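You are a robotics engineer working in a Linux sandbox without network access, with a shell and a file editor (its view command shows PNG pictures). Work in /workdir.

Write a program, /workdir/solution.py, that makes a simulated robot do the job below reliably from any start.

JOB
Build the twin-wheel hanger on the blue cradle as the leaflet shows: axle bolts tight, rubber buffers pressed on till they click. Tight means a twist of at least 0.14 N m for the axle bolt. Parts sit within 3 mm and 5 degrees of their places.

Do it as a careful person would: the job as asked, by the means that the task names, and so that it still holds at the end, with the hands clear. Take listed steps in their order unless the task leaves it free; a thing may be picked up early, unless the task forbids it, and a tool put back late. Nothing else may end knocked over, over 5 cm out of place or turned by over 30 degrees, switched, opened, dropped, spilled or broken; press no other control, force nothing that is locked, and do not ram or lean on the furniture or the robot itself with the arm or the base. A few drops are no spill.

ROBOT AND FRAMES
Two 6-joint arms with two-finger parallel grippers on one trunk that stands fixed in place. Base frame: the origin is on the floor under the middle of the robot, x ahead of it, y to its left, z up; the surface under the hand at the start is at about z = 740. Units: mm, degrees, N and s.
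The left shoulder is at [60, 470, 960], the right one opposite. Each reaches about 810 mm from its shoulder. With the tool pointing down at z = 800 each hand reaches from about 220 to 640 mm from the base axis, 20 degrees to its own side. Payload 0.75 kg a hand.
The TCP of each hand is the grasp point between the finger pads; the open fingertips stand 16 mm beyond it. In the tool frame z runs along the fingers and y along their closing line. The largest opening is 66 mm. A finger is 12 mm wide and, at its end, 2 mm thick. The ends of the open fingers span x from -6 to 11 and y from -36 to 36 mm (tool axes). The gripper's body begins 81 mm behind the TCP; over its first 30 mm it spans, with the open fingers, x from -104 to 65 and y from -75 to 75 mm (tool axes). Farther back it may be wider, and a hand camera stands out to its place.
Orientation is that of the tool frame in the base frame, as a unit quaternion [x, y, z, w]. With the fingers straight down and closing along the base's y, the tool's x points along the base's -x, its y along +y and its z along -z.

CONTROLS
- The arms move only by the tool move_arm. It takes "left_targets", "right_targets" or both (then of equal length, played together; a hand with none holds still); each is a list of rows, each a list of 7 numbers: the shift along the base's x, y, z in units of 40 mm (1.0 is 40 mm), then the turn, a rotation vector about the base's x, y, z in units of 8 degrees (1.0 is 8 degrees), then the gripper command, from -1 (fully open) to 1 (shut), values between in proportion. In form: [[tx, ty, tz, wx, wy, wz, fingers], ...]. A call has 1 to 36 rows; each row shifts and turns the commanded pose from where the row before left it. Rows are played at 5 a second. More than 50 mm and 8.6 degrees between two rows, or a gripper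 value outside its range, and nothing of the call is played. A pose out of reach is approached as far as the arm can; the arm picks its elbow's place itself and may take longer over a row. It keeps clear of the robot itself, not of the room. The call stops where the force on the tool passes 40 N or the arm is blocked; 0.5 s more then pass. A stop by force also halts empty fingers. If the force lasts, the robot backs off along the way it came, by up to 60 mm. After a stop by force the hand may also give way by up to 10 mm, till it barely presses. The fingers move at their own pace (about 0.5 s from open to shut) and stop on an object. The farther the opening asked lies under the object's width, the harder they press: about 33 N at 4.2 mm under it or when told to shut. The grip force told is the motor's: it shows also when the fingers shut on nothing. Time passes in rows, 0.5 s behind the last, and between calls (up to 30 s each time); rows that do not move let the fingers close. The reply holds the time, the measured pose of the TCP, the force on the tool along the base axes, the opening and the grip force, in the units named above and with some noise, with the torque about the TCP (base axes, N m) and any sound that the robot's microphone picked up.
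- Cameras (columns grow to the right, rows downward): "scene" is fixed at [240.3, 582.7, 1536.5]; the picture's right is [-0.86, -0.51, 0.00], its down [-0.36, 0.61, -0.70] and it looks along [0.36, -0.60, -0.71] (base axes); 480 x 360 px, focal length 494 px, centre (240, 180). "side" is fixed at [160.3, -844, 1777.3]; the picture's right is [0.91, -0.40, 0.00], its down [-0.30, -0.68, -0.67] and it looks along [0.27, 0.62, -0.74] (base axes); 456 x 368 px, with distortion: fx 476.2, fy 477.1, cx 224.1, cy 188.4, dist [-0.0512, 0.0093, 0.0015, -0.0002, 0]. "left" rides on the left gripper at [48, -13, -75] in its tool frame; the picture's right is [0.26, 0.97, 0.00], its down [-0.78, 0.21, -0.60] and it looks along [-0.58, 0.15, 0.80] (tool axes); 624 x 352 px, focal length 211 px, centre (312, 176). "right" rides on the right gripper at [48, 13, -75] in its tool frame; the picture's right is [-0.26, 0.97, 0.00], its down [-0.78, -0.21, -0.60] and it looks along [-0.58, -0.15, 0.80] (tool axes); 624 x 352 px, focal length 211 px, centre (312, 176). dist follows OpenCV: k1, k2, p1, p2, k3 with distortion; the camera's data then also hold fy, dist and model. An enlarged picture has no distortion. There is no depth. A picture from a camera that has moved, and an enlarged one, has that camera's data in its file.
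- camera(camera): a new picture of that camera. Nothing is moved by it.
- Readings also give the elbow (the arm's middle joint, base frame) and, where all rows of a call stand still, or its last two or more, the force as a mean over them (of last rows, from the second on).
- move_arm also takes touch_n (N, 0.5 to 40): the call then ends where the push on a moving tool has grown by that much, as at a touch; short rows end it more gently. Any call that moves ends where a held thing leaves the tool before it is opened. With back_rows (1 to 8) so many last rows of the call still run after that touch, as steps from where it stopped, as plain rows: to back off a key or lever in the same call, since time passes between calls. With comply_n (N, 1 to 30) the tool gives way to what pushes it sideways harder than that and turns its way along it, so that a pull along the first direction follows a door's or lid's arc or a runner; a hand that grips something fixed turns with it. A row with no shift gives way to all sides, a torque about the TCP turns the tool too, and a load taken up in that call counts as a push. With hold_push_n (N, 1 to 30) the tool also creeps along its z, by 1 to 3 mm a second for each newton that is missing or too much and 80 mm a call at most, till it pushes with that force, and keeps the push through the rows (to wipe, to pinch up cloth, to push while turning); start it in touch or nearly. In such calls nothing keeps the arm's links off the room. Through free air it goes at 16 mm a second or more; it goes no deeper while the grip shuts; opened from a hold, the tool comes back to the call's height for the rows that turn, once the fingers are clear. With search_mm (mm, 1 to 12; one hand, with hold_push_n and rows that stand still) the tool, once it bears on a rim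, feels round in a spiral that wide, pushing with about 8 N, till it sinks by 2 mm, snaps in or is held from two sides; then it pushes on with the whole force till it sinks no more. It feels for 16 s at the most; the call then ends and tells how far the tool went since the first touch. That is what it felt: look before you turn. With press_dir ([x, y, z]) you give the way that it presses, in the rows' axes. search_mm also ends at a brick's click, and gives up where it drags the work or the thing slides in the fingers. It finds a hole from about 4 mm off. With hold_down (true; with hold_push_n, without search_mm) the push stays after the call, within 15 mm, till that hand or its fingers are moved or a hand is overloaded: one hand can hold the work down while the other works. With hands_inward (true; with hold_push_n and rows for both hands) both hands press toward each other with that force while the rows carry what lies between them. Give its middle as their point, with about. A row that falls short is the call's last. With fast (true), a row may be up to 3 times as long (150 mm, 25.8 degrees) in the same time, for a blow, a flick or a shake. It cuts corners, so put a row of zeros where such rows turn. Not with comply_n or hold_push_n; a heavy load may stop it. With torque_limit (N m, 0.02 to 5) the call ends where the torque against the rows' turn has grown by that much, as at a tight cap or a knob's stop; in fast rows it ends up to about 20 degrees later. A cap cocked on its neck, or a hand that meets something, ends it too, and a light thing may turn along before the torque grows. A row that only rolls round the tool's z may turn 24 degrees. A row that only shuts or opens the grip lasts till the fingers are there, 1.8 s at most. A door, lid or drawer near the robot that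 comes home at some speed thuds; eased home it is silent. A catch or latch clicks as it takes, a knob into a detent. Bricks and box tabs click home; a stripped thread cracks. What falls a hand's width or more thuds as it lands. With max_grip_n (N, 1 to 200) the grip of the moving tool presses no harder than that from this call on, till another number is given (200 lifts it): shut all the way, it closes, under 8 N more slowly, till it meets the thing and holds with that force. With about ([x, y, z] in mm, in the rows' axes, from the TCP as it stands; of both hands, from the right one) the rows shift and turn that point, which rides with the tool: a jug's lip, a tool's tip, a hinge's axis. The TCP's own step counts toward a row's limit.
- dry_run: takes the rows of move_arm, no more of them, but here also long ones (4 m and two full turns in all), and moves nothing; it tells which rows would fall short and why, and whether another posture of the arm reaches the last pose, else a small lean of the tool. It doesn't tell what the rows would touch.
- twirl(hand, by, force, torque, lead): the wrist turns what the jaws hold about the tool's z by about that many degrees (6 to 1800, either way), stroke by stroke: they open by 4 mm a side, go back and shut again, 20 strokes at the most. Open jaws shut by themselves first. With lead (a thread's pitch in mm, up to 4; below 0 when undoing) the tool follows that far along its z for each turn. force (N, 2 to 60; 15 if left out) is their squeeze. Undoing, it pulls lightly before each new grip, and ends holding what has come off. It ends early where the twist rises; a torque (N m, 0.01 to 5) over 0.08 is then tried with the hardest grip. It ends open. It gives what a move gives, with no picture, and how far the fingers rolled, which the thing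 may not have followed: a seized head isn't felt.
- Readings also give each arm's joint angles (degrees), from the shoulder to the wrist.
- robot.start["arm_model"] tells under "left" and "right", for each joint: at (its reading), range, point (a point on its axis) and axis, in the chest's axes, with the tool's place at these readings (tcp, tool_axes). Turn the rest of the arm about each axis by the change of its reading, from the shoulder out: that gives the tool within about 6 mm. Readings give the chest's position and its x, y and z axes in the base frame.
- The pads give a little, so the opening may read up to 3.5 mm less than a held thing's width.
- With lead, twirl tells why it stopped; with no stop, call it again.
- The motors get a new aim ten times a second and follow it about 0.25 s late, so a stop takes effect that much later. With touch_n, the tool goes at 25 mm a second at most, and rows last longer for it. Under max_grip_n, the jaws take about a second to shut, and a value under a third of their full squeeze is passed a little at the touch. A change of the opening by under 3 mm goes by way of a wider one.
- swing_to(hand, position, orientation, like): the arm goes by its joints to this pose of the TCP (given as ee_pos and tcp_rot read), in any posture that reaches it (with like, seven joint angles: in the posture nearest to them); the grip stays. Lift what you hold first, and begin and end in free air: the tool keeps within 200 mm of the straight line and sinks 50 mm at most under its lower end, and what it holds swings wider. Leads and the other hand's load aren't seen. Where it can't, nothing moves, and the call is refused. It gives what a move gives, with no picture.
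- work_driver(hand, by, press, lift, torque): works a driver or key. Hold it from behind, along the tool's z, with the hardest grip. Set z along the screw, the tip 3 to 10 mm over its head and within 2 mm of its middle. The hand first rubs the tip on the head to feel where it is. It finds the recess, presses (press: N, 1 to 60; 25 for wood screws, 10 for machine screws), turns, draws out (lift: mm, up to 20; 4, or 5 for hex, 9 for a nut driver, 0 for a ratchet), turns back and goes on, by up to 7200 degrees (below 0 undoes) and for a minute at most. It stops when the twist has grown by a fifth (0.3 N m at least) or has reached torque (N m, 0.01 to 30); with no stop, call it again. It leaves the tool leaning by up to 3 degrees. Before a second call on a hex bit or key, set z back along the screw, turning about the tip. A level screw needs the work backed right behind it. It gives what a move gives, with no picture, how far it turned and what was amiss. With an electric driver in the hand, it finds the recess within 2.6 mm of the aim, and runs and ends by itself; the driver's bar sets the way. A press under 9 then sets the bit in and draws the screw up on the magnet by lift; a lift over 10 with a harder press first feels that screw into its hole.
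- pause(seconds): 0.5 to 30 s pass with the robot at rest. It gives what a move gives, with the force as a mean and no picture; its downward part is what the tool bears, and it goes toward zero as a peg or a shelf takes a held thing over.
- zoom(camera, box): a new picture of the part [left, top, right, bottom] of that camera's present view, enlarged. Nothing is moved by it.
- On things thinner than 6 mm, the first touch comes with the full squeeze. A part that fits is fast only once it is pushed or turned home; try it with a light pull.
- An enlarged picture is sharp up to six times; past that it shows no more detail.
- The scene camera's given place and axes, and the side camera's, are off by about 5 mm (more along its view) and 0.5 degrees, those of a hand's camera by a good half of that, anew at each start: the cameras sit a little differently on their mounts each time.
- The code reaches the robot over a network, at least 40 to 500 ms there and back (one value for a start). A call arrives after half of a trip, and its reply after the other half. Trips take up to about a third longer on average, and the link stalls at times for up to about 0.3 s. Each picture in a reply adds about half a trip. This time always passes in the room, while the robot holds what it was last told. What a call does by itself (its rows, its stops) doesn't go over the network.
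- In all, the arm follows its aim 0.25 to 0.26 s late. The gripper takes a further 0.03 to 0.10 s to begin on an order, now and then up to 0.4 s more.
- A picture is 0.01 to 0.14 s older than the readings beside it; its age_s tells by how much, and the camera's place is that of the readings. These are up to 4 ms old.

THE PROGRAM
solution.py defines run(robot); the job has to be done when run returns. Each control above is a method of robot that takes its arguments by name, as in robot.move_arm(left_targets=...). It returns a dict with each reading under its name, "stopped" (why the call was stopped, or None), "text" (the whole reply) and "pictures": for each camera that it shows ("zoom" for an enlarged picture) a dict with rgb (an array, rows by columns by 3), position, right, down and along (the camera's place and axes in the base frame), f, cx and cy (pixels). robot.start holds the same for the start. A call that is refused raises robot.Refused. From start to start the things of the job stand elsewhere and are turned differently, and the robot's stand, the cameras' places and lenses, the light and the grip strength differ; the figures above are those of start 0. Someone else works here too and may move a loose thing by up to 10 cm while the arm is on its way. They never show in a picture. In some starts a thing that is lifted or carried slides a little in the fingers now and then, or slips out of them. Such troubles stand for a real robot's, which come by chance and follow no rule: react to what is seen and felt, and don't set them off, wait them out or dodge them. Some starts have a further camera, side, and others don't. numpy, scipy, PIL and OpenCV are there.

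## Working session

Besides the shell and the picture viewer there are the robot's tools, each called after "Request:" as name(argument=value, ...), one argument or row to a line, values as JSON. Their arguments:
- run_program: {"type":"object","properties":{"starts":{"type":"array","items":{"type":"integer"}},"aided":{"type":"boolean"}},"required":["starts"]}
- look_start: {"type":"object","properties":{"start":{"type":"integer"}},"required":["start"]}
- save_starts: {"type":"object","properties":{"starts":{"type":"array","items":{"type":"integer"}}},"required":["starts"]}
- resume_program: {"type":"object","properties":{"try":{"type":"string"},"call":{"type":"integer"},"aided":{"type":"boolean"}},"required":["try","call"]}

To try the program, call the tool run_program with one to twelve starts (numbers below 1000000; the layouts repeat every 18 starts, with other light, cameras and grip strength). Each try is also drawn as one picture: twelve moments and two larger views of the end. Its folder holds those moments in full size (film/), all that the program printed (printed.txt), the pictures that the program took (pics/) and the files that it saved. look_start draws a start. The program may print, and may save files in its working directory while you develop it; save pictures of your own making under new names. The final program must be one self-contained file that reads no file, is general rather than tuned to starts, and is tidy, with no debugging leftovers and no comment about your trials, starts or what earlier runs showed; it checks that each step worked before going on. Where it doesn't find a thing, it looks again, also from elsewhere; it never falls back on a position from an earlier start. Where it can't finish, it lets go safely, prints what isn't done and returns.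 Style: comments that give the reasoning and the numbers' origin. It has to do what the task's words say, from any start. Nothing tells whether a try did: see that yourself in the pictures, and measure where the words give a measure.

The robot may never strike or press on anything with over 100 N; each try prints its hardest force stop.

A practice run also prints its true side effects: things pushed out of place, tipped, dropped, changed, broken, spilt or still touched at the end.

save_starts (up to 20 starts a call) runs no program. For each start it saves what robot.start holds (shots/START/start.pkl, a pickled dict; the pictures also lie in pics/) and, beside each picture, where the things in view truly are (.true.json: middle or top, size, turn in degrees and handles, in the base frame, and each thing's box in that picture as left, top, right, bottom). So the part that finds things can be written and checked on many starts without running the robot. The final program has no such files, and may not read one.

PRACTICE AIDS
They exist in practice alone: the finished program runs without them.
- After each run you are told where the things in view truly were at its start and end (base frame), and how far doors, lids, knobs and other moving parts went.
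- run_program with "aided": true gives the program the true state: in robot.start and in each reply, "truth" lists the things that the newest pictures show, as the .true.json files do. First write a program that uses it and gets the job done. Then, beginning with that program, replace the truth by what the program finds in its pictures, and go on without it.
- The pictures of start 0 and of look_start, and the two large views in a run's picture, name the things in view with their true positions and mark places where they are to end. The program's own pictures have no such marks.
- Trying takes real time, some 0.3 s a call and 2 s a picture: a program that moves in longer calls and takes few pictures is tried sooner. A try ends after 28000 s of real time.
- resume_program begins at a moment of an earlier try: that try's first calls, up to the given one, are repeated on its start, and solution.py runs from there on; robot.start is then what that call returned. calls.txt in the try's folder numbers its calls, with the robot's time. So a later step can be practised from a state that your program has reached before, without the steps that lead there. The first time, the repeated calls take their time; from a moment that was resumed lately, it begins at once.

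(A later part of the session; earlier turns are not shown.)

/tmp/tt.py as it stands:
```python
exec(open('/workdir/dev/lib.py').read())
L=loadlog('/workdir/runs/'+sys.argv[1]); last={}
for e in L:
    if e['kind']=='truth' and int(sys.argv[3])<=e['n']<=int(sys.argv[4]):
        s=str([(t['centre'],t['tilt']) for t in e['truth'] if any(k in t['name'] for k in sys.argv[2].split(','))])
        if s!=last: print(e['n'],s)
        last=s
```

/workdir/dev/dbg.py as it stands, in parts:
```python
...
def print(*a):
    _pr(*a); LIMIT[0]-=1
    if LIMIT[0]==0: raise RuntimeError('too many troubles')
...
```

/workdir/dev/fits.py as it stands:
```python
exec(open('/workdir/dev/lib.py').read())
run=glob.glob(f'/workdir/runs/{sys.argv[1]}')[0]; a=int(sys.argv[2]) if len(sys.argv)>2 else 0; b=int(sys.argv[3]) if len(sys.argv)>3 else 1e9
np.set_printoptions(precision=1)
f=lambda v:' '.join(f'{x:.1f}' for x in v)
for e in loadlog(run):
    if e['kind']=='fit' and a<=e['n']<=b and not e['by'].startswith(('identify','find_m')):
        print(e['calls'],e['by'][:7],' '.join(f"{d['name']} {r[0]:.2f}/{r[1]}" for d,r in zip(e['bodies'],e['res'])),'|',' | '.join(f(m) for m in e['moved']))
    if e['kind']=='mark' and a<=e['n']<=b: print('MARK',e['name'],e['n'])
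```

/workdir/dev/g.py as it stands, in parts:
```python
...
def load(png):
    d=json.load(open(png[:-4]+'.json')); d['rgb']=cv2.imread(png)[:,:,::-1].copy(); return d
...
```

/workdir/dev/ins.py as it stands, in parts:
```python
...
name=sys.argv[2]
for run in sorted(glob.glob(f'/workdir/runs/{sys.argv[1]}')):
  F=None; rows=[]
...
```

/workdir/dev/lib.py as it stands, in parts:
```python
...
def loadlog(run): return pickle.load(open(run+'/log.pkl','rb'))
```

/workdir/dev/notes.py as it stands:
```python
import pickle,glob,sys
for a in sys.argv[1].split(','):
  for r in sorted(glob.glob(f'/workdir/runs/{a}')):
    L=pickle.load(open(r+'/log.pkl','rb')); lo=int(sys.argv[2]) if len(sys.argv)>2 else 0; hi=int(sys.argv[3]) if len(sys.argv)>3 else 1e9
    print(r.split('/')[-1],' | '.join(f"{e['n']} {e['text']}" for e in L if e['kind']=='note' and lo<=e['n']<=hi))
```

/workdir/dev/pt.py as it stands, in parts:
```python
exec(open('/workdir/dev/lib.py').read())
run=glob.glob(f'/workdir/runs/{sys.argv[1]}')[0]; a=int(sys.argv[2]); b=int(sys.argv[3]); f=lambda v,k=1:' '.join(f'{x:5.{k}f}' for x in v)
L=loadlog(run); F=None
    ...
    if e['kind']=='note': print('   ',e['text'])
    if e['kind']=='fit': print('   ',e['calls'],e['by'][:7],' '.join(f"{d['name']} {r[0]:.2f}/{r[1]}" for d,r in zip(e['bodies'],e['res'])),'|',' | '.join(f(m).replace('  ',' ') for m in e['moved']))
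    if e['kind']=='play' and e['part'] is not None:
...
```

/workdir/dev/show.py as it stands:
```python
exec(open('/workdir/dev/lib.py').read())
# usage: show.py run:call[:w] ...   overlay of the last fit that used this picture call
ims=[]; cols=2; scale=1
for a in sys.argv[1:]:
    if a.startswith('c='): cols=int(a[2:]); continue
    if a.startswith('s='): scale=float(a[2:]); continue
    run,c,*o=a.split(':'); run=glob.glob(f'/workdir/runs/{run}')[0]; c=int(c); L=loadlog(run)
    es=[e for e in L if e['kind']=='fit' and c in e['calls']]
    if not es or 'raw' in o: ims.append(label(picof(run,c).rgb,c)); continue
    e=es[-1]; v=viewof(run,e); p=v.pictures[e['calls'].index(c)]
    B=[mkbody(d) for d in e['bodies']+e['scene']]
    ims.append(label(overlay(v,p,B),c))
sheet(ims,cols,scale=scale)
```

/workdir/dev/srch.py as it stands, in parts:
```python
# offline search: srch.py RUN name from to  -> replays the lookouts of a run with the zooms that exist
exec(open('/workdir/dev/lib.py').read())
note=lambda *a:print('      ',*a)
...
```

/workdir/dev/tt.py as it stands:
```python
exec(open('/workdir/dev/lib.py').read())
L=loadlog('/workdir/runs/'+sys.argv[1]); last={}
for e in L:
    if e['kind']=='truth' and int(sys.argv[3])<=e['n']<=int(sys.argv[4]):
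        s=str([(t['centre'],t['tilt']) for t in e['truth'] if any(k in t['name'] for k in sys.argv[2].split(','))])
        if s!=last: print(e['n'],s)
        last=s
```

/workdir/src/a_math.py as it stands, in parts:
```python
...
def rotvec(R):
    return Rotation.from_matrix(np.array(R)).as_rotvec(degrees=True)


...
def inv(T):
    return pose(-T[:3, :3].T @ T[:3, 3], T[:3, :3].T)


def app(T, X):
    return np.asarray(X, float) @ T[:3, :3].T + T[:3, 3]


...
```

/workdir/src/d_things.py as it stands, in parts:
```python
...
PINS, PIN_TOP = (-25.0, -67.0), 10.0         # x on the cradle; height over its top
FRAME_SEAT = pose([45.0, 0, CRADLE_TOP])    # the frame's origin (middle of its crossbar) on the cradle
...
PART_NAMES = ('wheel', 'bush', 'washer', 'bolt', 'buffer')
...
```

```bash
cd /workdir && cat > dev/bar.py <<'E'
exec(open('/workdir/dev/lib.py').read())
run=glob.glob(f'/workdir/runs/{sys.argv[1]}')[0]; a=int(sys.argv[2]); b=int(sys.argv[3]); f=lambda v,k=1:' '.join(f'{x:5.{k}f}' for x in v)
L=loadlog(run); C=[e for e in L if e['kind']=='mark'][0]['state']['fixed'][0]
P=np.array([np.mean(PINS),0,0])
for e in L:
    if not a<=e['n']<=b: continue
    if e['kind']=='note': print('   ',e['text'])
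    if e['kind']=='fit':
        print('   ',e['calls'],e['by'][:7],' '.join(f"{d['name']} {r[0]:.2f}/{r[1]}" for d,r in zip(e['bodies'],e['res'])),'|',' | '.join(f(m).replace('  ',' ') for m in e['moved']))
    if e['kind']=='play' and e['part'] is not None:
        D=inv(C)@e['part']@inv(FRAME_SEAT); p=app(D,P+[0,0,16])-P-[0,0,16]
        print(e['n'],e['by'][:12],f(p),'rot',f(rotvec(D[:3,:3])),'way',''.join('-0+'[int(w)+1] for w in e['way']),'lag',f((e['aim']-e['q'])[:5]),'w',e['w'])
E
python3 dev/bar.py 032_start204 150 222
```

```text
    short -1.2
153 follow<wheel   0.9   1.7  14.7 rot   8.5   0.1   0.3 way -+--++ lag  -0.4  -1.1  -1.7   0.2   0.2 w 25.8
    [154, 155] sight cradle 0.99/197 |  0.5  1.1  0.2  0.0 -0.1 -0.1
    [154, 155] measure frame 0.89/585 |  -0.1  0.3  0.3 -1.2 -0.7 -0.7
156 nudge<settle   0.9  -0.5  16.2 rot   7.0   0.9  -0.1 way -+---+ lag  -0.5  -1.4  -1.0   0.4  -0.4 w 25.8
157 nudge<settle   0.3  -2.1  16.3 rot   6.8   0.8  -0.4 way -+---+ lag  -0.5  -1.4  -1.0   0.4  -0.0 w 25.8
158 nudge<settle   0.2  -2.2  16.0 rot   6.8   0.8  -0.5 way -+--++ lag  -0.5  -1.4  -0.9   0.5   0.2 w 25.8
159 nudge<settle  -0.2  -2.1  16.1 rot   6.8   0.8  -0.5 way -+-+++ lag  -0.5  -1.3  -1.2   0.8   0.4 w 25.8
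160 nudge<settle  -0.0  -1.3  16.1 rot   7.3   0.7  -0.8 way -+-+++ lag  -0.4  -1.4  -1.0   0.7   0.3 w 25.8
    [161, 162] sight cradle 1.00/188 |  0.3  0.6  0.3 -0.1 -0.1 -0.0
    [161, 162] measure frame 0.91/588 |  0.1 -0.1  0.0  0.1  0.6 -0.1
163 nudge<settle   0.9  -1.6  15.6 rot   7.4   0.0  -0.8 way -+-+++ lag  -0.4  -1.4  -0.5   0.6   0.1 w 25.8
164 nudge<settle   1.0  -1.7  15.5 rot   7.3  -0.1  -0.8 way -+-+++ lag  -0.4  -1.0  -0.8   0.5   0.4 w 25.8
165 nudge<settle   0.3  -0.9  15.3 rot   7.6   0.1  -0.8 way -+-+++ lag  -0.4  -0.9  -0.6   0.6   0.0 w 25.8
166 nudge<settle  -0.4  -1.0  12.8 rot   7.5   0.2  -0.5 way -+-++- lag  -0.4  -0.8  -0.9   0.4   0.2 w 25.8
167 nudge<lower  -1.0  -1.5   7.2 rot   6.6   0.6  -0.0 way +++--- lag   0.2  -0.9  -0.3   0.3   0.0 w 26.0
168 nudge<lower  -0.1  -0.3   3.0 rot   5.8   1.1   0.0 way +++--- lag   0.2  -0.9  -0.2   0.3  -0.3 w 26.0
169 nudge<lower   1.3  -0.8   0.7 rot   4.8   0.9   0.4 way +++--- lag   0.4  -0.6  -0.4  -0.6  -0.2 w 26.0
170 nudge<lower   2.8  -3.1   1.2 rot   3.6   1.0   0.4 way +++--- lag   0.5  -0.5  -0.1  -0.7  -0.4 w 26.0
171 nudge<lower   5.3  -6.4   1.8 rot   2.0   0.6   0.9 way +++--- lag   0.6  -0.5   0.1  -1.0  -0.4 w 26.0
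172 nudge<lower   6.1  -7.4   2.1 rot   1.3   0.5   0.8 way +++--- lag   0.5  -0.3   0.1  -1.0  -0.6 w 25.8
173 nudge<lower   7.5  -7.6   2.0 rot   0.9   0.3   0.2 way ++++-- lag   0.4  -0.2   0.2  -0.6  -0.3 w 25.8
174 nudge<lower   7.9  -8.1   2.2 rot   0.7   0.3   0.2 way ++++-- lag   0.4  -0.2   0.6  -0.5  -0.9 w 25.8
    left 2.2
175 relax<wheel_   7.7  -8.2   2.8 rot   0.5   0.3   0.1 way 000000 lag  -0.0  -1.7  -1.2   0.4   0.3 w 25.8
    [178, 179] sight cradle 0.77/270 |  0.0  0.6 -0.0  0.0 -0.1  0.1
    [178, 179] locate frame 0.96/426 |  6.2 -8.7  6.6 -0.1  5.2  0.5 |  -0.2  0.1 -0.2  0.1 -0.0 -0.0
    frame [ 5.1 -8.3  3.1] [-0.1  5.2  0.5] [ 4.  -9.1 11.3]
    wheel r (-45, (-1, 180)) 7.3
    [184, 185] sight cradle 1.00/232 |  0.9  0.0 -0.5  1.2 -0.5  0.2
    [184, 185] locate frame 0.92/431 |  -0.1 -0.3 -0.5  0.0 -0.3  0.1 |  0.0  0.0  0.0  0.0  0.0 -0.0
    short -0.5
196 follow<wheel   1.8  -2.2  17.0 rot  -8.4   0.2  -0.2 way ++-++- lag   0.7  -0.9  -1.5  -0.6   0.1 w 25.8
    [197, 198] sight cradle 1.00/191 |  0.6 -0.6 -0.4  0.2 -0.2 -0.1
    [197, 198] measure frame 0.87/606 |  0.4 -0.3 -0.6  0.1  0.2 -0.1
199 nudge<settle  -2.6   4.0  16.3 rot  -8.0  -0.1   1.0 way ++-+-- lag   0.3  -1.0  -1.5  -0.5   0.3 w 25.8
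200 nudge<settle  -4.0   4.8  16.1 rot  -8.1  -0.2   1.0 way -+--+- lag  -0.7  -0.9  -1.5  -0.7   0.3 w 25.8
201 nudge<settle  -0.1   2.1  16.8 rot  -8.3  -0.1   0.4 way -+--+- lag  -0.8  -1.1  -0.9  -1.0  -0.2 w 25.8
202 nudge<settle   1.5   0.6  16.7 rot  -8.3  -0.2   0.5 way -+--+- lag  -0.6  -1.1  -1.0  -1.0   0.1 w 25.8
203 nudge<settle   1.8   0.4  16.3 rot  -8.2  -0.2   0.6 way -+-++- lag  -0.5  -1.0  -1.1  -0.3   0.3 w 25.8
    [204, 205] sight cradle 1.00/184 |  0.5 -0.1 -0.2  0.2 -0.2 -0.1
    [204, 205] measure frame 0.86/607 |  -0.1  0.1  0.1  0.1 -0.1  0.1
206 nudge<settle   1.3   2.4  14.5 rot  -7.2   0.5  -0.4 way -+-+++ lag  -0.5  -1.0  -0.8  -0.5   0.0 w 25.8
207 nudge<settle   0.8   1.7  13.4 rot  -7.6   0.7  -0.5 way -+-++- lag  -0.5  -1.1  -0.4  -0.6  -0.3 w 25.8
208 nudge<settle   1.8   0.9  11.2 rot  -7.6   0.7  -0.1 way -+-+-- lag  -0.4  -1.3  -0.5  -0.4   0.0 w 25.8
209 nudge<settle   0.4   0.1  10.9 rot  -7.8   1.1  -0.0 way -+-++- lag  -0.4  -1.1  -0.9  -0.3   0.1 w 26.0
210 nudge<settle   1.7  -0.0  10.6 rot  -7.8   0.9   0.4 way -+-+-- lag  -0.3  -1.3  -0.8  -0.2   0.1 w 25.8
211 nudge<lower   2.0  -0.3   4.3 rot  -6.4   1.4  -0.4 way -+++-+ lag  -0.1  -1.3  -0.4  -0.2   0.4 w 26.0
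212 nudge<lower   2.9  -0.2   1.2 rot  -5.5   1.5  -1.0 way -+++-+ lag  -0.2  -1.4  -0.0  -0.0  -0.7 w 26.0
213 nudge<lower   3.3   0.5   1.2 rot  -4.7   1.4  -1.2 way -+++-+ lag  -0.4  -1.0  -0.2   0.4  -0.8 w 26.0
214 nudge<lower   4.1   1.6   1.8 rot  -3.8   1.4  -1.4 way -+++-+ lag  -0.5  -0.8   0.0   0.4  -1.0 w 26.0
215 nudge<lower   4.9   2.8   1.8 rot  -3.2   1.2  -1.6 way -++--+ lag  -0.7  -0.8   0.4   0.3  -1.2 w 26.2
216 nudge<lower   5.3   3.1   1.5 rot  -3.1   1.0  -1.6 way -++--+ lag  -0.9  -0.8   0.7   0.5  -1.4 w 26.2
    left 1.5
217 relax<wheel_   4.9   3.0   1.6 rot  -3.2   0.8  -1.5 way 000000 lag  -0.0  -1.8  -0.8  -0.3  -0.1 w 26.2
    [220, 221] sight cradle 1.00/240 |  0.1 -0.3 -0.5  0.2 -0.2 -0.0
    [220, 221] locate frame 0.90/423 |  2.0  1.2  5.1  0.2  4.0  0.0 |  -0.3  0.0 -0.2 -0.0 -0.1 -0.0
    frame [1.2 1.3 2.3] [0.2 4.  0. ] [0.3 1.3 8.7]
    wheel l (-45, (1, 180)) 7.3
```

```bash
cd /workdir && cat > dev/barstat.py <<'E'
import pickle,glob,sys
for r in sorted(glob.glob('/workdir/runs/0[23]*')):
    if r.split('/')[-1][:3] not in sys.argv[1:]: continue
    try: L=pickle.load(open(r+'/log.pkl','rb'))
    except Exception: continue
    N=[e['text'] for e in L if e['kind']=='note']; out=[]
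    for i,t in enumerate(N):
        if t.startswith('left '):
            w=[x for x in N[:i] if x.startswith('wheel ')][-1].split()
            nx=[x for x in N[i:] if x.startswith('frame')]
            out.append(w[1]+w[2][1:-1]+' '+(' '.join(nx[0].split('[')[-1][:-1].split()) if nx else '?'))
    print(r[-8:],int(r.split('start')[1])%18,' | '.join(out))
E
python3 dev/barstat.py 026 029 032
```

```text
start132 6 l-45 0.5 -1. 8.6 | l-45 -0.4 -0.1 -0.7
start138 12 l-15 0.7 -3.9 11.5 | l-20 -0.6 0.3 -0.2
start144 0 l-45 -0.3 0.2 -0.2
start152 8 l-35 0.4 0.2 -0.2
start159 15 l-15 -0. -0.3 8.9 | l-20 0.4 0.1 -0.2
start165 3 r-30 -0.3 0.5 -0.4
start111 3 r-30 0.1 -0.2 -0.3
start123 15 l-15 0.2 -0.1 0.
start181 1 l-35 -0.2 0.3 -0.3
start182 2 l-20 -0.4 -0.1 -0.3
start184 4 l-25 0.6 0.5 -0.2
start185 5 l-25 0.6 0.1 -0.2
start189 9 l-25 -0.6 0.5 -0.5
start190 10 l-35 10.1 -7.2 10.8 | l-40 -0.5 0.3 -0.1
start191 11 r-30 0.5 -0.5 -0.3
start193 13 l-35 0.4 0.6 -0.2
start196 16 r-30 -0.3 -0.3 -0.5
start197 17 l-15 -0.1 0.5 -0.1
start198 0 l-45 0.1 -0.1 0.3
start200 2 l-15 3.2 -5. 11.3 | l-15 -0.6 0.4 0.1
start202 4 l-25 -0.5 -0. -0.2
start204 6 l-40 4. -9.1 11.3 | r-45 0.3 1.3 8.7 | l-45 4.3 -3.4 10.7 | r-45 -0.1 0.7 7.5
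start205 7 l0 -0.4 -3.2 10.9 | l-10 -0.6 0.2 -0.1
start207 9 l-25 -0.5 -3.9 11.6 | r-30 0.3 0.4 -0.4
start208 10 l-35 0.5 -1.2 10.3 | l-40 -0.3 0.6 -0.
start210 12 l-15 0.2 0.5 -0.3
start212 14 l-10 -0. -0.1 9.3 | l-10 -0.5 -0.2 0.2
start213 15 l-15 1.3 -2.8 11.6 | l-20 0.6 0.1 -0.
start214 16 r-30 -0.6 0.5 -0.1
start215 17 l-15 0. -0. -0.1
```

```bash
cd /workdir && python3 dev/notes.py '032_start214' 320 570 | tr '|' '\n' | cut -c1-150 | tail -60; python3 dev/tt.py 032_start214 washer,bush 500 570 | cut -c1-200; cat dev/moves.py; python3 dev/moves.py 032_start214 528 553 | cut -c1-220
```

```text
032_start214 322 identify bush [ 488. -129.  756.] 0.84 [ 484.4 -122.7  769. ] 80 
 322 bush r (-45, 'top') 8.0  
 333 short -0.0 
 336 DROP bush [526.7  -4.8 830.1] 
 346 identify bush [548.  24. 756.] 0.92 [535.7  16.  771. ] 96 
 346 bush l (-50, 'top') 13.9  
 354 identify bush [533. -18. 756.] 0.8 [518.4  34.3 787. ] 84 
 354 !! left bush: the bush is not where it was expected 
 359 bush r (-45, 'top') 11.1  
 374 short -0.4 
 400 peck bush 0.2 [0.6 0.5] 0.0 
 412 bush left 3.7 
 416 bush off [ 1.4  1.1 -0. ] 
 416 bush r (-15, 'top') 0.7  
 427 short -0.3 
 458 peck bush 2.3 [-0.6 -0.7] 0.0 
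 475 peck bush 16.4 [ 1.  -0.9] 0.0 
 475 !! right bush: the bush does not go into its hole 
 503 peck bush -0.2 [-0.2 -0. ] 0.0 
 514 bush left 0.2 
 518 bush off [ 0.1  0.4 -0.3] 
 518 washer r (-30, 'top') 2.8  
 528 short -0.5 
 545 !! left washer: the washer does not keep still in the fingers 
 549 !! left washer: the right arm did not get where it was sent 
 553 !! left washer: the right arm did not get where it was sent 
 557 !! left washer: the right arm did not get where it was sent 
 561 !! left washer: the right arm did not get where it was sent 
 565 !! left washer: the right arm did not get where it was sent 
 565 SKIP lay on the left washer
500 [([536.0, 0.0, 797.0], 180), ([481.0, -261.0, 770.0], 0), ([534.0, -100.0, 795.0], 1), ([483.0, -313.0, 770.0], 0)]
501 [([536.0, 0.0, 797.0], 180), ([481.0, -261.0, 770.0], 0), ([533.0, -101.0, 794.0], 3), ([483.0, -313.0, 770.0], 0)]
502 [([536.0, 0.0, 797.0], 180), ([481.0, -261.0, 770.0], 0), ([533.0, -101.0, 793.0], 4), ([483.0, -313.0, 770.0], 0)]
503 [([536.0, 0.0, 797.0], 180), ([481.0, -261.0, 770.0], 0), ([534.0, -101.0, 791.0], 4), ([483.0, -313.0, 770.0], 0)]
506 [([536.0, 0.0, 797.0], 180), ([481.0, -261.0, 770.0], 0), ([534.0, -101.0, 789.0], 4), ([483.0, -313.0, 770.0], 0)]
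507 [([536.0, 0.0, 797.0], 180), ([481.0, -261.0, 770.0], 0), ([534.0, -101.0, 787.0], 4), ([483.0, -313.0, 770.0], 0)]
508 [([536.0, 0.0, 797.0], 180), ([481.0, -261.0, 770.0], 0), ([533.0, -101.0, 784.0], 4), ([483.0, -313.0, 770.0], 0)]
510 [([536.0, 0.0, 797.0], 180), ([481.0, -261.0, 770.0], 0), ([533.0, -101.0, 782.0], 4), ([483.0, -313.0, 770.0], 0)]
511 [([536.0, 0.0, 797.0], 180), ([481.0, -261.0, 770.0], 0), ([534.0, -101.0, 781.0], 4), ([483.0, -313.0, 770.0], 0)]
512 [([536.0, 0.0, 797.0], 180), ([481.0, -261.0, 770.0], 0), ([534.0, -101.0, 779.0], 4), ([483.0, -313.0, 770.0], 0)]
513 [([536.0, 0.0, 797.0], 180), ([481.0, -261.0, 770.0], 0), ([534.0, -101.0, 778.0], 4), ([483.0, -313.0, 770.0], 0)]
514 [([536.0, 0.0, 797.0], 180), ([481.0, -261.0, 770.0], 0), ([534.0, -101.0, 777.0], 4), ([483.0, -313.0, 770.0], 0)]
515 [([536.0, 0.0, 797.0], 180), ([481.0, -261.0, 770.0], 0), ([534.0, -100.0, 773.0], 1), ([483.0, -313.0, 770.0], 0)]
530 [([536.0, 0.0, 797.0], 180), ([481.0, -261.0, 796.0], 0), ([534.0, -100.0, 773.0], 1), ([483.0, -313.0, 770.0], 0)]
531 [([536.0, 0.0, 797.0], 180), ([535.0, 1.0, 829.0], 1), ([534.0, -100.0, 773.0], 1), ([483.0, -313.0, 770.0], 0)]
532 [([536.0, 0.0, 797.0], 180), ([535.0, 2.0, 829.0], 1), ([534.0, -100.0, 773.0], 1), ([483.0, -313.0, 770.0], 0)]
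534 [([537.0, 1.0, 797.0], 180), ([537.0, 3.0, 811.0], 1), ([534.0, -100.0, 773.0], 1), ([483.0, -313.0, 770.0], 0)]
537 [([537.0, 1.0, 797.0], 179), ([539.0, 4.0, 811.0], 1), ([534.0, -100.0, 773.0], 1), ([483.0, -313.0, 770.0], 0)]
540 [([538.0, 1.0, 797.0], 180), ([540.0, 4.0, 811.0], 8), ([534.0, -100.0, 773.0], 1), ([483.0, -313.0, 770.0], 0)]
542 [([538.0, 1.0, 797.0], 180), ([540.0, 4.0, 811.0], 8), ([534.0, -100.0, 773.0], 0), ([483.0, -313.0, 770.0], 0)]
543 [([537.0, 0.0, 797.0], 180), ([539.0, 4.0, 811.0], 3), ([534.0, -100.0, 773.0], 0), ([483.0, -313.0, 770.0], 0)]
546 [([537.0, 0.0, 797.0], 180), ([539.0, 3.0, 811.0], 3), ([534.0, -100.0, 773.0], 0), ([483.0, -313.0, 770.0], 0)]
549 [([533.0, -4.0, 797.0], 180), ([534.0, -3.0, 820.0], 6), ([534.0, -100.0, 773.0], 0), ([483.0, -313.0, 770.0], 0)]
550 [([533.0, -4.0, 797.0], 180), ([534.0, -3.0, 821.0], 6), ([534.0, -100.0, 773.0], 0), ([483.0, -313.0, 770.0], 0)]
552 [([533.0, -4.0, 797.0], 179), ([531.0, -6.0, 812.0], 6), ([534.0, -100.0, 773.0], 0), ([483.0, -313.0, 770.0], 0)]
553 [([529.0, -9.0, 797.0], 180), ([525.0, -13.0, 820.0], 7), ([534.0, -100.0, 773.0], 0), ([483.0, -313.0, 770.0], 0)]
554 [([529.0, -9.0, 797.0], 180), ([526.0, -13.0, 821.0], 7), ([534.0, -100.0, 773.0], 0), ([483.0, -313.0, 770.0], 0)]
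556 [([529.0, -9.0, 797.0], 180), ([523.0, -17.0, 813.0], 7), ([534.0, -100.0, 773.0], 0), ([483.0, -313.0, 770.0], 0)]
557 [([496.0, -51.0, 769.0], 82), ([517.0, -25.0, 820.0], 10), ([534.0, -100.0, 773.0], 0), ([483.0, -313.0, 770.0], 0)]
558 [([496.0, -51.0, 769.0], 82), ([517.0, -24.0, 821.0], 10), ([534.0, -100.0, 773.0], 0), ([483.0, -313.0, 770.0], 0)]
560 [([496.0, -51.0, 769.0], 82), ([513.0, -30.0, 808.0], 12), ([534.0, -100.0, 773.0], 0), ([483.0, -313.0, 770.0], 0)]
561 [([496.0, -51.0, 769.0], 82), ([506.0, -37.0, 817.0], 15), ([534.0, -100.0, 773.0], 0), ([483.0, -313.0, 770.0], 0)]
563 [([496.0, -51.0, 769.0], 82), ([507.0, -37.0, 818.0], 15), ([534.0, -100.0, 773.0], 0), ([483.0, -313.0, 770.0], 0)]
564 [([496.0, -51.0, 769.0], 82), ([502.0, -43.0, 805.0], 17), ([534.0, -100.0, 773.0], 0), ([483.0, -313.0, 770.0], 0)]
565 [([496.0, -51.0, 769.0], 82), ([495.0, -51.0, 816.0], 20), ([534.0, -100.0, 773.0], 0), ([483.0, -313.0, 770.0], 0)]
566 [([496.0, -51.0, 769.0], 82), ([495.0, -51.0, 817.0], 20), ([534.0, -100.0, 773.0], 0), ([483.0, -313.0, 770.0], 0)]
567 [([496.0, -51.0, 769.0], 82), ([496.0, -51.0, 817.0], 20), ([534.0, -100.0, 773.0], 0), ([483.0, -313.0, 770.0], 0)]
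568 [([496.0, -51.0, 769.0], 82), ([490.0, -56.0, 805.0], 22), ([534.0, -100.0, 773.0], 0), ([483.0, -313.0, 770.0], 0)]
569 [([496.0, -51.0, 769.0], 82), ([483.0, -65.0, 816.0], 25), ([534.0, -100.0, 773.0], 0), ([483.0, -313.0, 770.0], 0)]
exec(open('/workdir/dev/lib.py').read())
run=glob.glob(f'/workdir/runs/{sys.argv[1]}')[0]; a=int(sys.argv[2]); b=int(sys.argv[3]); f=lambda v,k=1:' '.join(f'{x:.{k}f}' for x in v)
for e in loadlog(run):
    if not a<=e['n']<=b: continue
    if e['kind']=='move': m=e
    if e['kind']=='play':
        snd=[l for l in m['text'].split('\n') if 'sound' in l or 'heard' in l]
        print(e['n'],e['side'][0],e['by'][:16],'tip',f(app(e['T'],TIP)),'part',f(e['part'][:3,3]) if e['part'] is not None else '-','lag',f((e['aim']-e['q'])[[0,1,2,3,4,5]],2) if e['aim'] is not None else None,'F',f(m['F'],0),'Mz',m['M'][2],'w',e['w'],m['stopped'] or '',*snd)
528 r nudge<lower tip 476.1 -266.4 764.8 part - lag 0.43 -0.59 -0.52 -0.08 0.50 0.09 F 1 1 1 Mz 0.03 w 35.6 
529 r set_fingers<pick tip 475.1 -266.9 764.6 part - lag 0.39 -0.60 -0.59 -0.10 0.31 -0.02 F 0 0 1 Mz -0.04 w 19.8 
530 r follow<rise tip 474.8 -266.9 791.1 part 473.5 -264.4 792.5 lag 0.40 -1.91 -1.07 -0.20 0.21 -0.27 F -0 -1 -1 Mz -0.02 w 19.8 
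531 r follow<travel tip 530.1 -1.7 823.5 part 527.7 -3.1 824.9 lag 0.34 -0.65 -0.97 -0.15 -0.31 -0.02 F -3 -3 1 Mz -0.01 w 19.8 
534 r follow<bring tip 532.5 1.0 809.1 part 529.8 -0.4 810.4 lag -0.36 0.44 -0.54 0.13 0.48 0.25 F -4 -2 9 Mz 0.02 w 19.8 
537 r follow<bring tip 533.8 2.3 809.4 part 531.1 0.7 810.9 lag -0.37 0.65 -0.64 0.14 0.52 -0.17 F -5 -3 10 Mz -0.02 w 19.8 
540 r follow<bring tip 534.7 2.4 806.6 part 532.0 0.7 808.2 lag -0.31 0.68 0.68 0.05 0.78 0.64 F 1 3 12 Mz 0.08 w 20.1 
543 r follow<bring tip 534.4 1.5 807.5 part 531.4 -0.3 810.7 lag -0.25 -0.39 1.00 -0.42 0.33 1.01 F 2 3 8 Mz -0.03 w 19.8 
547 l set_fingers<let_ tip 314.3 470.6 983.9 part - lag -0.18 -0.23 -0.74 -0.02 -0.11 0.02 F -1 -0 -0 Mz 0.03 w 65.7 
549 r follow<rise tip 528.7 -5.6 816.4 part 525.8 -7.3 820.0 lag 0.04 -2.21 -1.11 -0.07 0.39 -0.11 F 2 1 -2 Mz 0.0 w 19.8 
551 l set_fingers<let_ tip 314.4 470.0 983.9 part - lag 0.02 -0.46 -0.39 0.12 0.00 0.08 F -0 -0 -0 Mz 0.05 w 65.7 
553 r follow<rise tip 520.3 -16.2 815.9 part 517.6 -17.8 819.8 lag -0.00 -2.42 -0.86 0.00 -0.11 -0.19 F 0 -0 -2 Mz -0.01 w 19.8 
```

```bash
cd /workdir && cat > dev/lagstat.py <<'E'
exec(open('/workdir/dev/lib.py').read())
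A=[]
for r in sorted(glob.glob('/workdir/runs/032*')+glob.glob('/workdir/runs/029*')):
    for e in loadlog(r):
        if e['kind']=='mark':
            for a in e['state']['arms']: A.append(a['lag'])
A=np.array(A); np.set_printoptions(precision=2,suppress=True,linewidth=200)
for p in (0,1,10,50,90,99,100): print(p,np.percentile(A,p,axis=0))
E
python3 dev/lagstat.py; python3 dev/tt.py 032_start214 bush 330 376 | cut -c1-100; python3 dev/show.py 032_start214:346 032_start214:354 032_start214:364 032_start214:379 032_start214:416 c=3 s=0.7; python3 dev/fits.py 032_start214 355 416 | cut -c1-170
```

```text
0 [-0.51 -0.64 -1.16 -0.35 -0.57 -0.82  0.11  0.6   0.25  0.04  0.03  0.19]
1 [-0.24 -0.33 -0.63 -0.24 -0.31 -0.36  0.15  0.64  0.31  0.05  0.04  0.2 ]
10 [-0.11 -0.03 -0.34 -0.12 -0.15 -0.18  0.21  0.7   0.35  0.07  0.05  0.22]
50 [-0.    0.19 -0.07  0.03  0.02 -0.02  0.26  0.77  0.42  0.1   0.07  0.26]
90 [0.11 0.4  0.16 0.14 0.19 0.15 0.31 0.83 0.49 0.12 0.1  0.3 ]
99 [0.19 0.58 0.62 0.23 0.41 0.28 0.34 0.86 0.54 0.14 0.12 0.32]
100 [0.26 0.8  1.02 0.33 0.45 0.34 0.36 0.91 0.56 0.14 0.14 0.34]
330 [([493.0, -119.0, 769.0], 82), ([534.0, -311.0, 773.0], 0)]
334 [([494.0, -120.0, 769.0], 81), ([534.0, -311.0, 773.0], 0)]
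335 [([493.0, -119.0, 797.0], 82), ([534.0, -311.0, 773.0], 0)]
336 [([533.0, 16.0, 790.0], 98), ([534.0, -311.0, 773.0], 0)]
375 [([532.0, 16.0, 790.0], 98), ([534.0, -311.0, 773.0], 0)]
376 [([532.0, 15.0, 812.0], 98), ([534.0, -311.0, 773.0], 0)]
[362, 363] sight cradle 1.00/206 frame 0.75/173 | 0.5 0.5 -0.1 -0.3 -0.3 -0.2 | 0.2 0.2 0.0 0.0 -0.0 0.1
[362, 363] locate bush 0.69/193 | 0.0 0.7 0.1 -0.5 -0.1 0.8 | 0.0 -0.0 -0.1 0.0 0.0 0.0
[362, 363] locate bush 0.69/190 | 0.1 0.8 -0.2 -1.2 -0.4 0.5 | -0.0 -0.0 0.0 0.0 0.0 -0.0
[378, 379] sight cradle 0.89/164 frame 0.91/96 | 0.7 0.8 0.5 -0.1 -0.1 0.2 | -0.3 -0.1 0.0 0.0 -0.0 0.0
[378, 379] measure bush 0.58/153 | -0.0 -0.1 -0.5 -0.1 3.2 -0.1
[378, 379] measure bush 0.63/153 | -0.4 0.1 0.4 -2.6 7.1 -2.6
[382, 383] sight cradle 0.98/182 frame 0.85/618 | -0.7 0.5 0.1 0.2 -0.0 0.3 | 0.4 -0.1 0.0 -0.0 -0.0 -0.1
[384, 385] sight cradle 0.95/193 frame 0.93/229 | 1.8 1.0 0.3 -0.1 0.3 0.2 | 0.1 -0.1 0.0 0.0 -0.0 0.2
[382, 383] measure bush 0.51/187 | 0.2 0.2 -0.1 -0.3 0.6 -0.3 | 0.0 0.1 -0.1 0.1 0.0 0.0
[384, 385] measure bush 0.51/187 | 0.2 0.2 -0.1 -0.3 0.6 -0.3 | 0.0 0.1 -0.1 0.1 0.0 0.0
[382, 383] measure bush 0.54/186 | -0.3 0.4 1.2 -4.2 6.4 -4.9 | 0.1 0.0 0.2 -0.0 -0.0 0.0
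[384, 385] measure bush 0.54/186 | -0.3 0.4 1.2 -4.2 6.4 -4.9 | 0.1 0.0 0.2 -0.0 -0.0 0.0
[382, 383] measure bush 0.53/179 | -0.3 0.4 1.2 -0.3 -6.0 -0.5 | 0.1 0.1 0.1 -0.0 -0.0 0.0
[384, 385] measure bush 0.53/179 | -0.3 0.4 1.2 -0.3 -6.0 -0.5 | 0.1 0.1 0.1 -0.0 -0.0 0.0
[382, 383] measure bush 0.52/181 | -0.5 0.2 1.3 -2.3 20.9 -2.4 | 0.1 0.0 0.2 -0.0 -0.0 0.0
[384, 385] measure bush 0.52/181 | -0.5 0.2 1.3 -2.3 20.9 -2.4 | 0.1 0.0 0.2 -0.0 -0.0 0.0
[382, 383] measure bush 0.48/201 | 1.7 0.1 -0.2 0.8 0.2 0.1 | 0.1 0.0 0.2 -0.0 -0.0 0.0
[384, 385] measure bush 0.48/201 | 1.7 0.1 -0.2 0.8 0.2 0.1 | 0.1 0.0 0.2 -0.0 -0.0 0.0
[382, 383] measure bush 0.45/222 | 0.3 0.3 -0.9 0.4 24.2 0.2 | 0.0 0.0 0.0 -0.0 -0.0 0.0
[384, 385] measure bush 0.45/222 | 0.3 0.3 -0.9 0.4 24.2 0.2 | 0.0 0.0 0.0 -0.0 -0.0 0.0
[415, 416] sight cradle 1.00/105 frame 0.91/210 | 1.1 1.2 0.4 -0.2 0.2 -0.0 | -0.1 -0.2 0.0 0.0 -0.0 -0.2
[415, 416] locate bush 0.69/166 | 1.4 1.1 -0.0 0.1 -0.1 -0.0 | -0.0 -0.0 0.0 -0.0 0.0 -0.0
[415, 416] locate bush 0.65/151 | 1.6 1.6 -0.1 1.9 -0.8 0.0 | -0.0 -0.0 0.0 -0.0 0.0 -0.0
MARK put in the left bush 416Traceback (most recent call last):
  File "/workdir/dev/show.py", line 9, in <module>
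    if not es or 'raw' in o: ims.append(label(picof(run,c).rgb,c)); continue
                                              ~~~~~^^^^^^^
  File "<string>", line 27, in picof
  File "<string>", line 33, in picfile
KeyError: 364
```

View /workdir/dev/m.png

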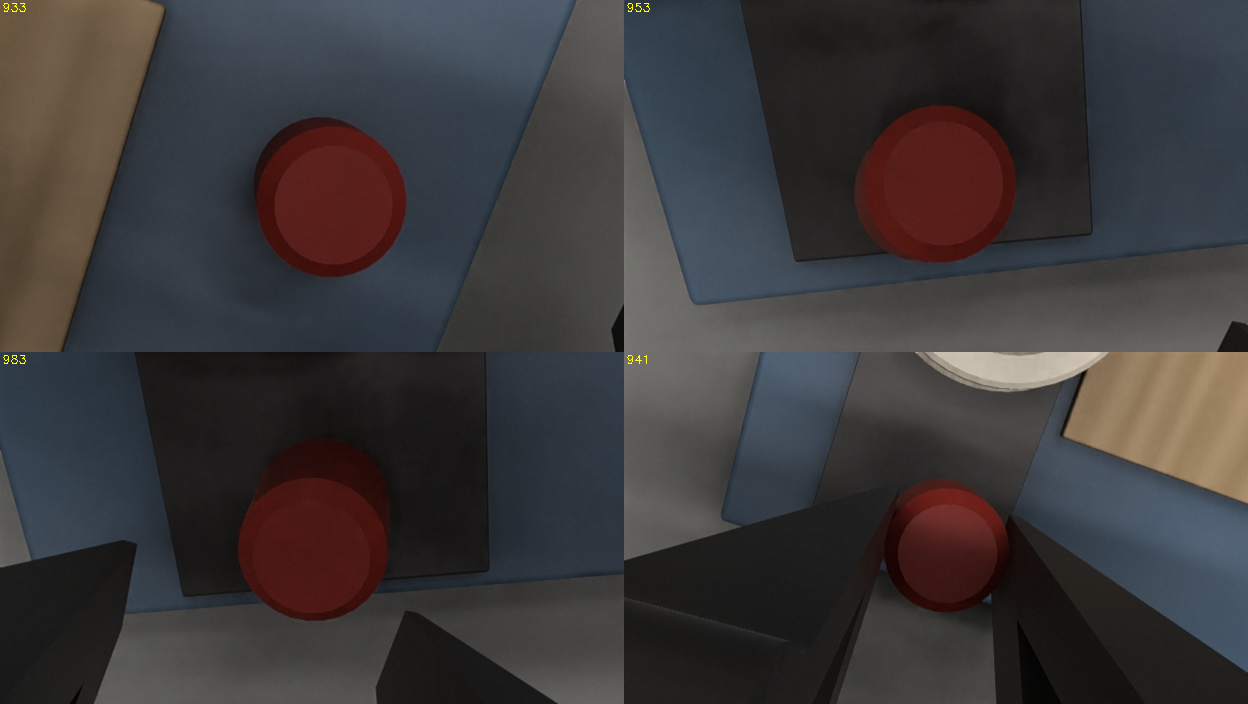

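```bash
cd /workdir && python3 dev/show.py 032_start214:354 032_start214:363 032_start214:379 032_start214:383 032_start214:385 032_start214:416 c=3 s=0.7
```

```text
(no output)
```

View /workdir/dev/m.png

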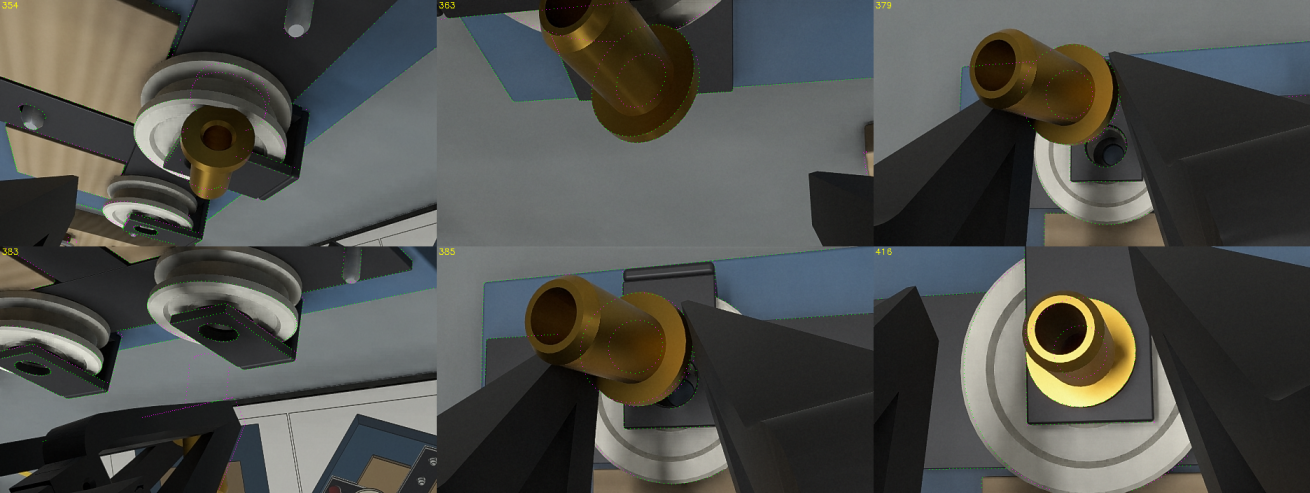

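```bash
cd /workdir && cat > dev/slips.py <<'E'
exec(open('/workdir/dev/lib.py').read())
for r in sorted(glob.glob('/workdir/runs/0*')):
    if int(r.split('/')[-1][:3])<int(sys.argv[1]): continue
    try: L=loadlog(r)
    except Exception: continue
    plays=[e for e in L if e['kind']=='play']; truths=[e for e in L if e['kind']=='truth']
    for e in L:
        if e['kind']=='move' and e['stopped'] and 'left the tool' in e['stopped']:
            i=[k for k,p in enumerate(plays) if p['n']>=e['n']][0]; p=plays[i]
            j=i
            while j>0 and (plays[j]['part'] is not None or plays[j]['side']!=p['side']): j-=1
            t0=[m for m in L if m['kind']=='move' and m['n']==plays[j]['n']]
            s=''
            if truths:
                a=[t for t in truths if t['n']<e['n']][-1]['truth']; b=[t for t in truths if t['n']>e['n']]
                if b:
                    ca=[(t['name'],t['centre']) for t in a]
                    s=[(t['name'].split()[-1],t['centre'],t['tilt']) for t in b[0]['truth'] if (t['name'],t['centre']) not in ca and t['name'].split()[-1] in PART_NAMES+('frame',)]
            print(r[-12:],e['n'],p['by'][:14],e['stopped'].split('(')[0][11:],'dt',round(e['time']-t0[0]['time'],1) if t0 else '','from',np.round(plays[j]['T'][:3,3]),'at',np.round(p['part'][:3,3]) if p['part'] is not None else None,s)
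E
python3 dev/slips.py 15 | cut -c1-200
```

```text
s/017_start0 366 follow<travel row 4  dt 2.9 from [ 545. -235.  783.] at [ 539. -228.  819.] 
s/018_start0 547 follow<tighten row 7  dt 0.0 from [572.  54. 818.] at None 
021_start108 55 follow<rise row 4  dt 9.0 from [602. 283. 780.] at [579.  -7. 845.] 
021_start110 40 follow<travel row 12  dt 4.6 from [349. 331. 779.] at [484. 265. 822.] 
021_start110 63 follow<travel row 21  dt 6.4 from [409. 297. 786.] at [513. 141. 833.] 
021_start111 48 follow<travel row 6  dt 3.0 from [443. 263. 785.] at [477. 248. 841.] 
021_start111 72 follow<travel row 5  dt 2.8 from [437. 266. 782.] at [475. 248. 839.] 
021_start111 96 follow<travel row 5  dt 2.8 from [429. 258. 782.] at [469. 242. 836.] 
021_start111 123 follow<travel row 5  dt 2.8 from [429. 250. 781.] at [470. 235. 838.] 
021_start111 151 follow<travel row 6  dt 3.0 from [464. 238. 786.] at [499. 226. 853.] 
021_start111 178 follow<travel row 5  dt 2.9 from [453. 246. 781.] at [493. 231. 840.] 
021_start111 203 follow<travel row 5  dt 2.8 from [467. 239. 786.] at [507. 226. 850.] 
021_start113 67 follow<travel row 5  dt 2.7 from [321. 263. 779.] at [350. 306. 824.] 
021_start113 95 follow<travel row 4  dt 2.7 from [327. 276. 778.] at [354. 320. 822.] 
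021_start113 125 follow<travel row 4  dt 2.7 from [335. 288. 778.] at [361. 332. 819.] 
021_start113 155 follow<travel row 4  dt 2.7 from [331. 295. 778.] at [358. 333. 818.] 
021_start113 183 follow<travel row 4  dt 2.6 from [331. 302. 779.] at [360. 341. 819.] 
021_start113 214 follow<travel row 5  dt 2.9 from [337. 306. 778.] at [362. 348. 819.] 
021_start113 243 follow<travel row 2  dt 2.3 from [334. 310. 778.] at [366. 351. 777.] 
021_start117 114 follow<rise row 4  dt 5.8 from [473.  62. 793.] at [496.   1. 846.] 
021_start122 42 follow<travel row 5  dt 2.6 from [453. 344. 786.] at [413. 362. 813.] 
021_start122 69 follow<travel row 5  dt 2.6 from [446. 349. 786.] at [411. 362. 813.] 
021_start122 93 follow<travel row 4  dt 2.6 from [453. 350. 786.] at [415. 358. 813.] 
021_start122 118 follow<travel row 5  dt 2.7 from [453. 353. 785.] at [416. 347. 812.] 
021_start122 143 follow<travel row 4  dt 2.6 from [448. 353. 786.] at [409. 357. 812.] 
021_start122 167 follow<travel row 5  dt 2.6 from [455. 357. 785.] at [416. 351. 813.] 
021_start122 191 follow<travel row 4  dt 2.6 from [461. 354. 785.] at [421. 340. 812.] 
021_start123 40 follow<travel row 6  dt 3.2 from [433. 367. 785.] at [373. 375. 821.] 
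021_start123 68 follow<travel row 4  dt 3.0 from [415. 361. 786.] at [361. 371. 818.] 
021_start123 90 follow<travel row 4  dt 2.9 from [407. 359. 787.] at [353. 368. 818.] 
021_start123 113 follow<travel row 5  dt 3.1 from [398. 360. 786.] at [344. 373. 819.] 
021_start123 138 follow<travel row 5  dt 3.0 from [393. 359. 787.] at [341. 374. 820.] 
021_start123 160 follow<travel row 5  dt 3.0 from [366. 371. 791.] at [321. 391. 828.] 
021_start123 182 follow<travel row 5  dt 3.0 from [368. 371. 791.] at [325. 392. 831.] 
021_start124 105 follow<rise row 4  dt 8.1 from [ 522. -100.  789.] at [533. -49. 843.] 
022_start123 98 follow<dev row 4  dt 0.0 from [386. 394. 778.] at None [('frame', [407.0, 385.0, 766.0], 0)]
025_start111 2460 follow<wheel_f row 9  dt 2.9 from [510. -98. 792.] at [521. -47. 779.] 
026_start144 72 follow<wheel_f row 25  dt 5.5 from [536. 100. 793.] at [579.  -5. 782.] 
026_start144 401 nudge<lower row 1  dt 92.4 from [ 591. -234.  797.] at [572. -54. 774.] 
026_start152 624 follow<tighten row 4  dt 0.0 from [523.  15. 816.] at None 
026_start159 198 follow<travel row 8  dt 3.7 from [351. 223. 762.] at [325. 254. 836.] 
029_start111 386 follow<rise row 4  dt 0.0 from [515.  -0. 810.] at None []
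029_start182 434 follow<travel row 14  dt 4.9 from [460. -55. 783.] at [458.  27. 842.] [('washer', [458.0, -20.0, 757.0], 0)]
029_start184 96 follow<lift_fr row 1  dt 2.4 from [441. 221. 761.] at [473. 237. 770.] []
029_start185 321 follow<travel row 8  dt 3.9 from [ 572. -192.  794.] at [ 502. -178.  855.] [('bush', [545.0, -222.0, 769.0], 82), ('washer', [519.0, -216.0, 770.0], 0)]
029_start185 942 follow<bring row 3  dt 8.3 from [430.   4. 779.] at [544. 166. 780.] [('buffer', [536.0, 151.0, 777.0], 26)]
029_start189 260 follow<travel row 5  dt 11.8 from [319.  13. 762.] at [439.  55. 793.] [('wheel', [435.0, 52.0, 769.0], 0)]
032_start200 337 set_fingers<mo row 11  dt 4.4 from [509. -49. 795.] at [467. 136. 846.] [('bush', [477.0, 88.0, 769.0], 83)]
032_start205 675 follow<rise row 4  dt 0.0 from [478.  39. 814.] at None [('bush', [486.0, 52.0, 773.0], 0)]
032_start205 841 follow<rise row 3  dt 2.4 from [362. 136. 779.] at [394. 116. 787.] [('bolt', [380.0, 148.0, 763.0], 80)]
032_start207 341 follow<travel row 9  dt 3.4 from [ 492. -234.  794.] at [ 447. -209.  847.] [('bush', [485.0, -227.0, 769.0], 82)]
032_start208 404 follow<travel row 9  dt 3.7 from [466.  13. 790.] at [582. 113. 818.] [('bush', [537.0, 38.0, 768.0], 81)]
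032_start208 451 follow<travel row 8  dt 3.6 from [480.  23. 775.] at [445.  78. 838.] [('bush', [473.0, 29.0, 766.0], 71)]
032_start208 524 follow<travel row 7  dt 3.5 from [ 585. -178.  794.] at [ 530. -164.  858.] [('bush', [575.0, -209.0, 774.0], 107)]
032_start208 1304 follow<travel row 8  dt 3.7 from [398.  -6. 759.] at [434.  25. 814.] [('buffer', [309.0, 36.0, 749.0], 90)]
```

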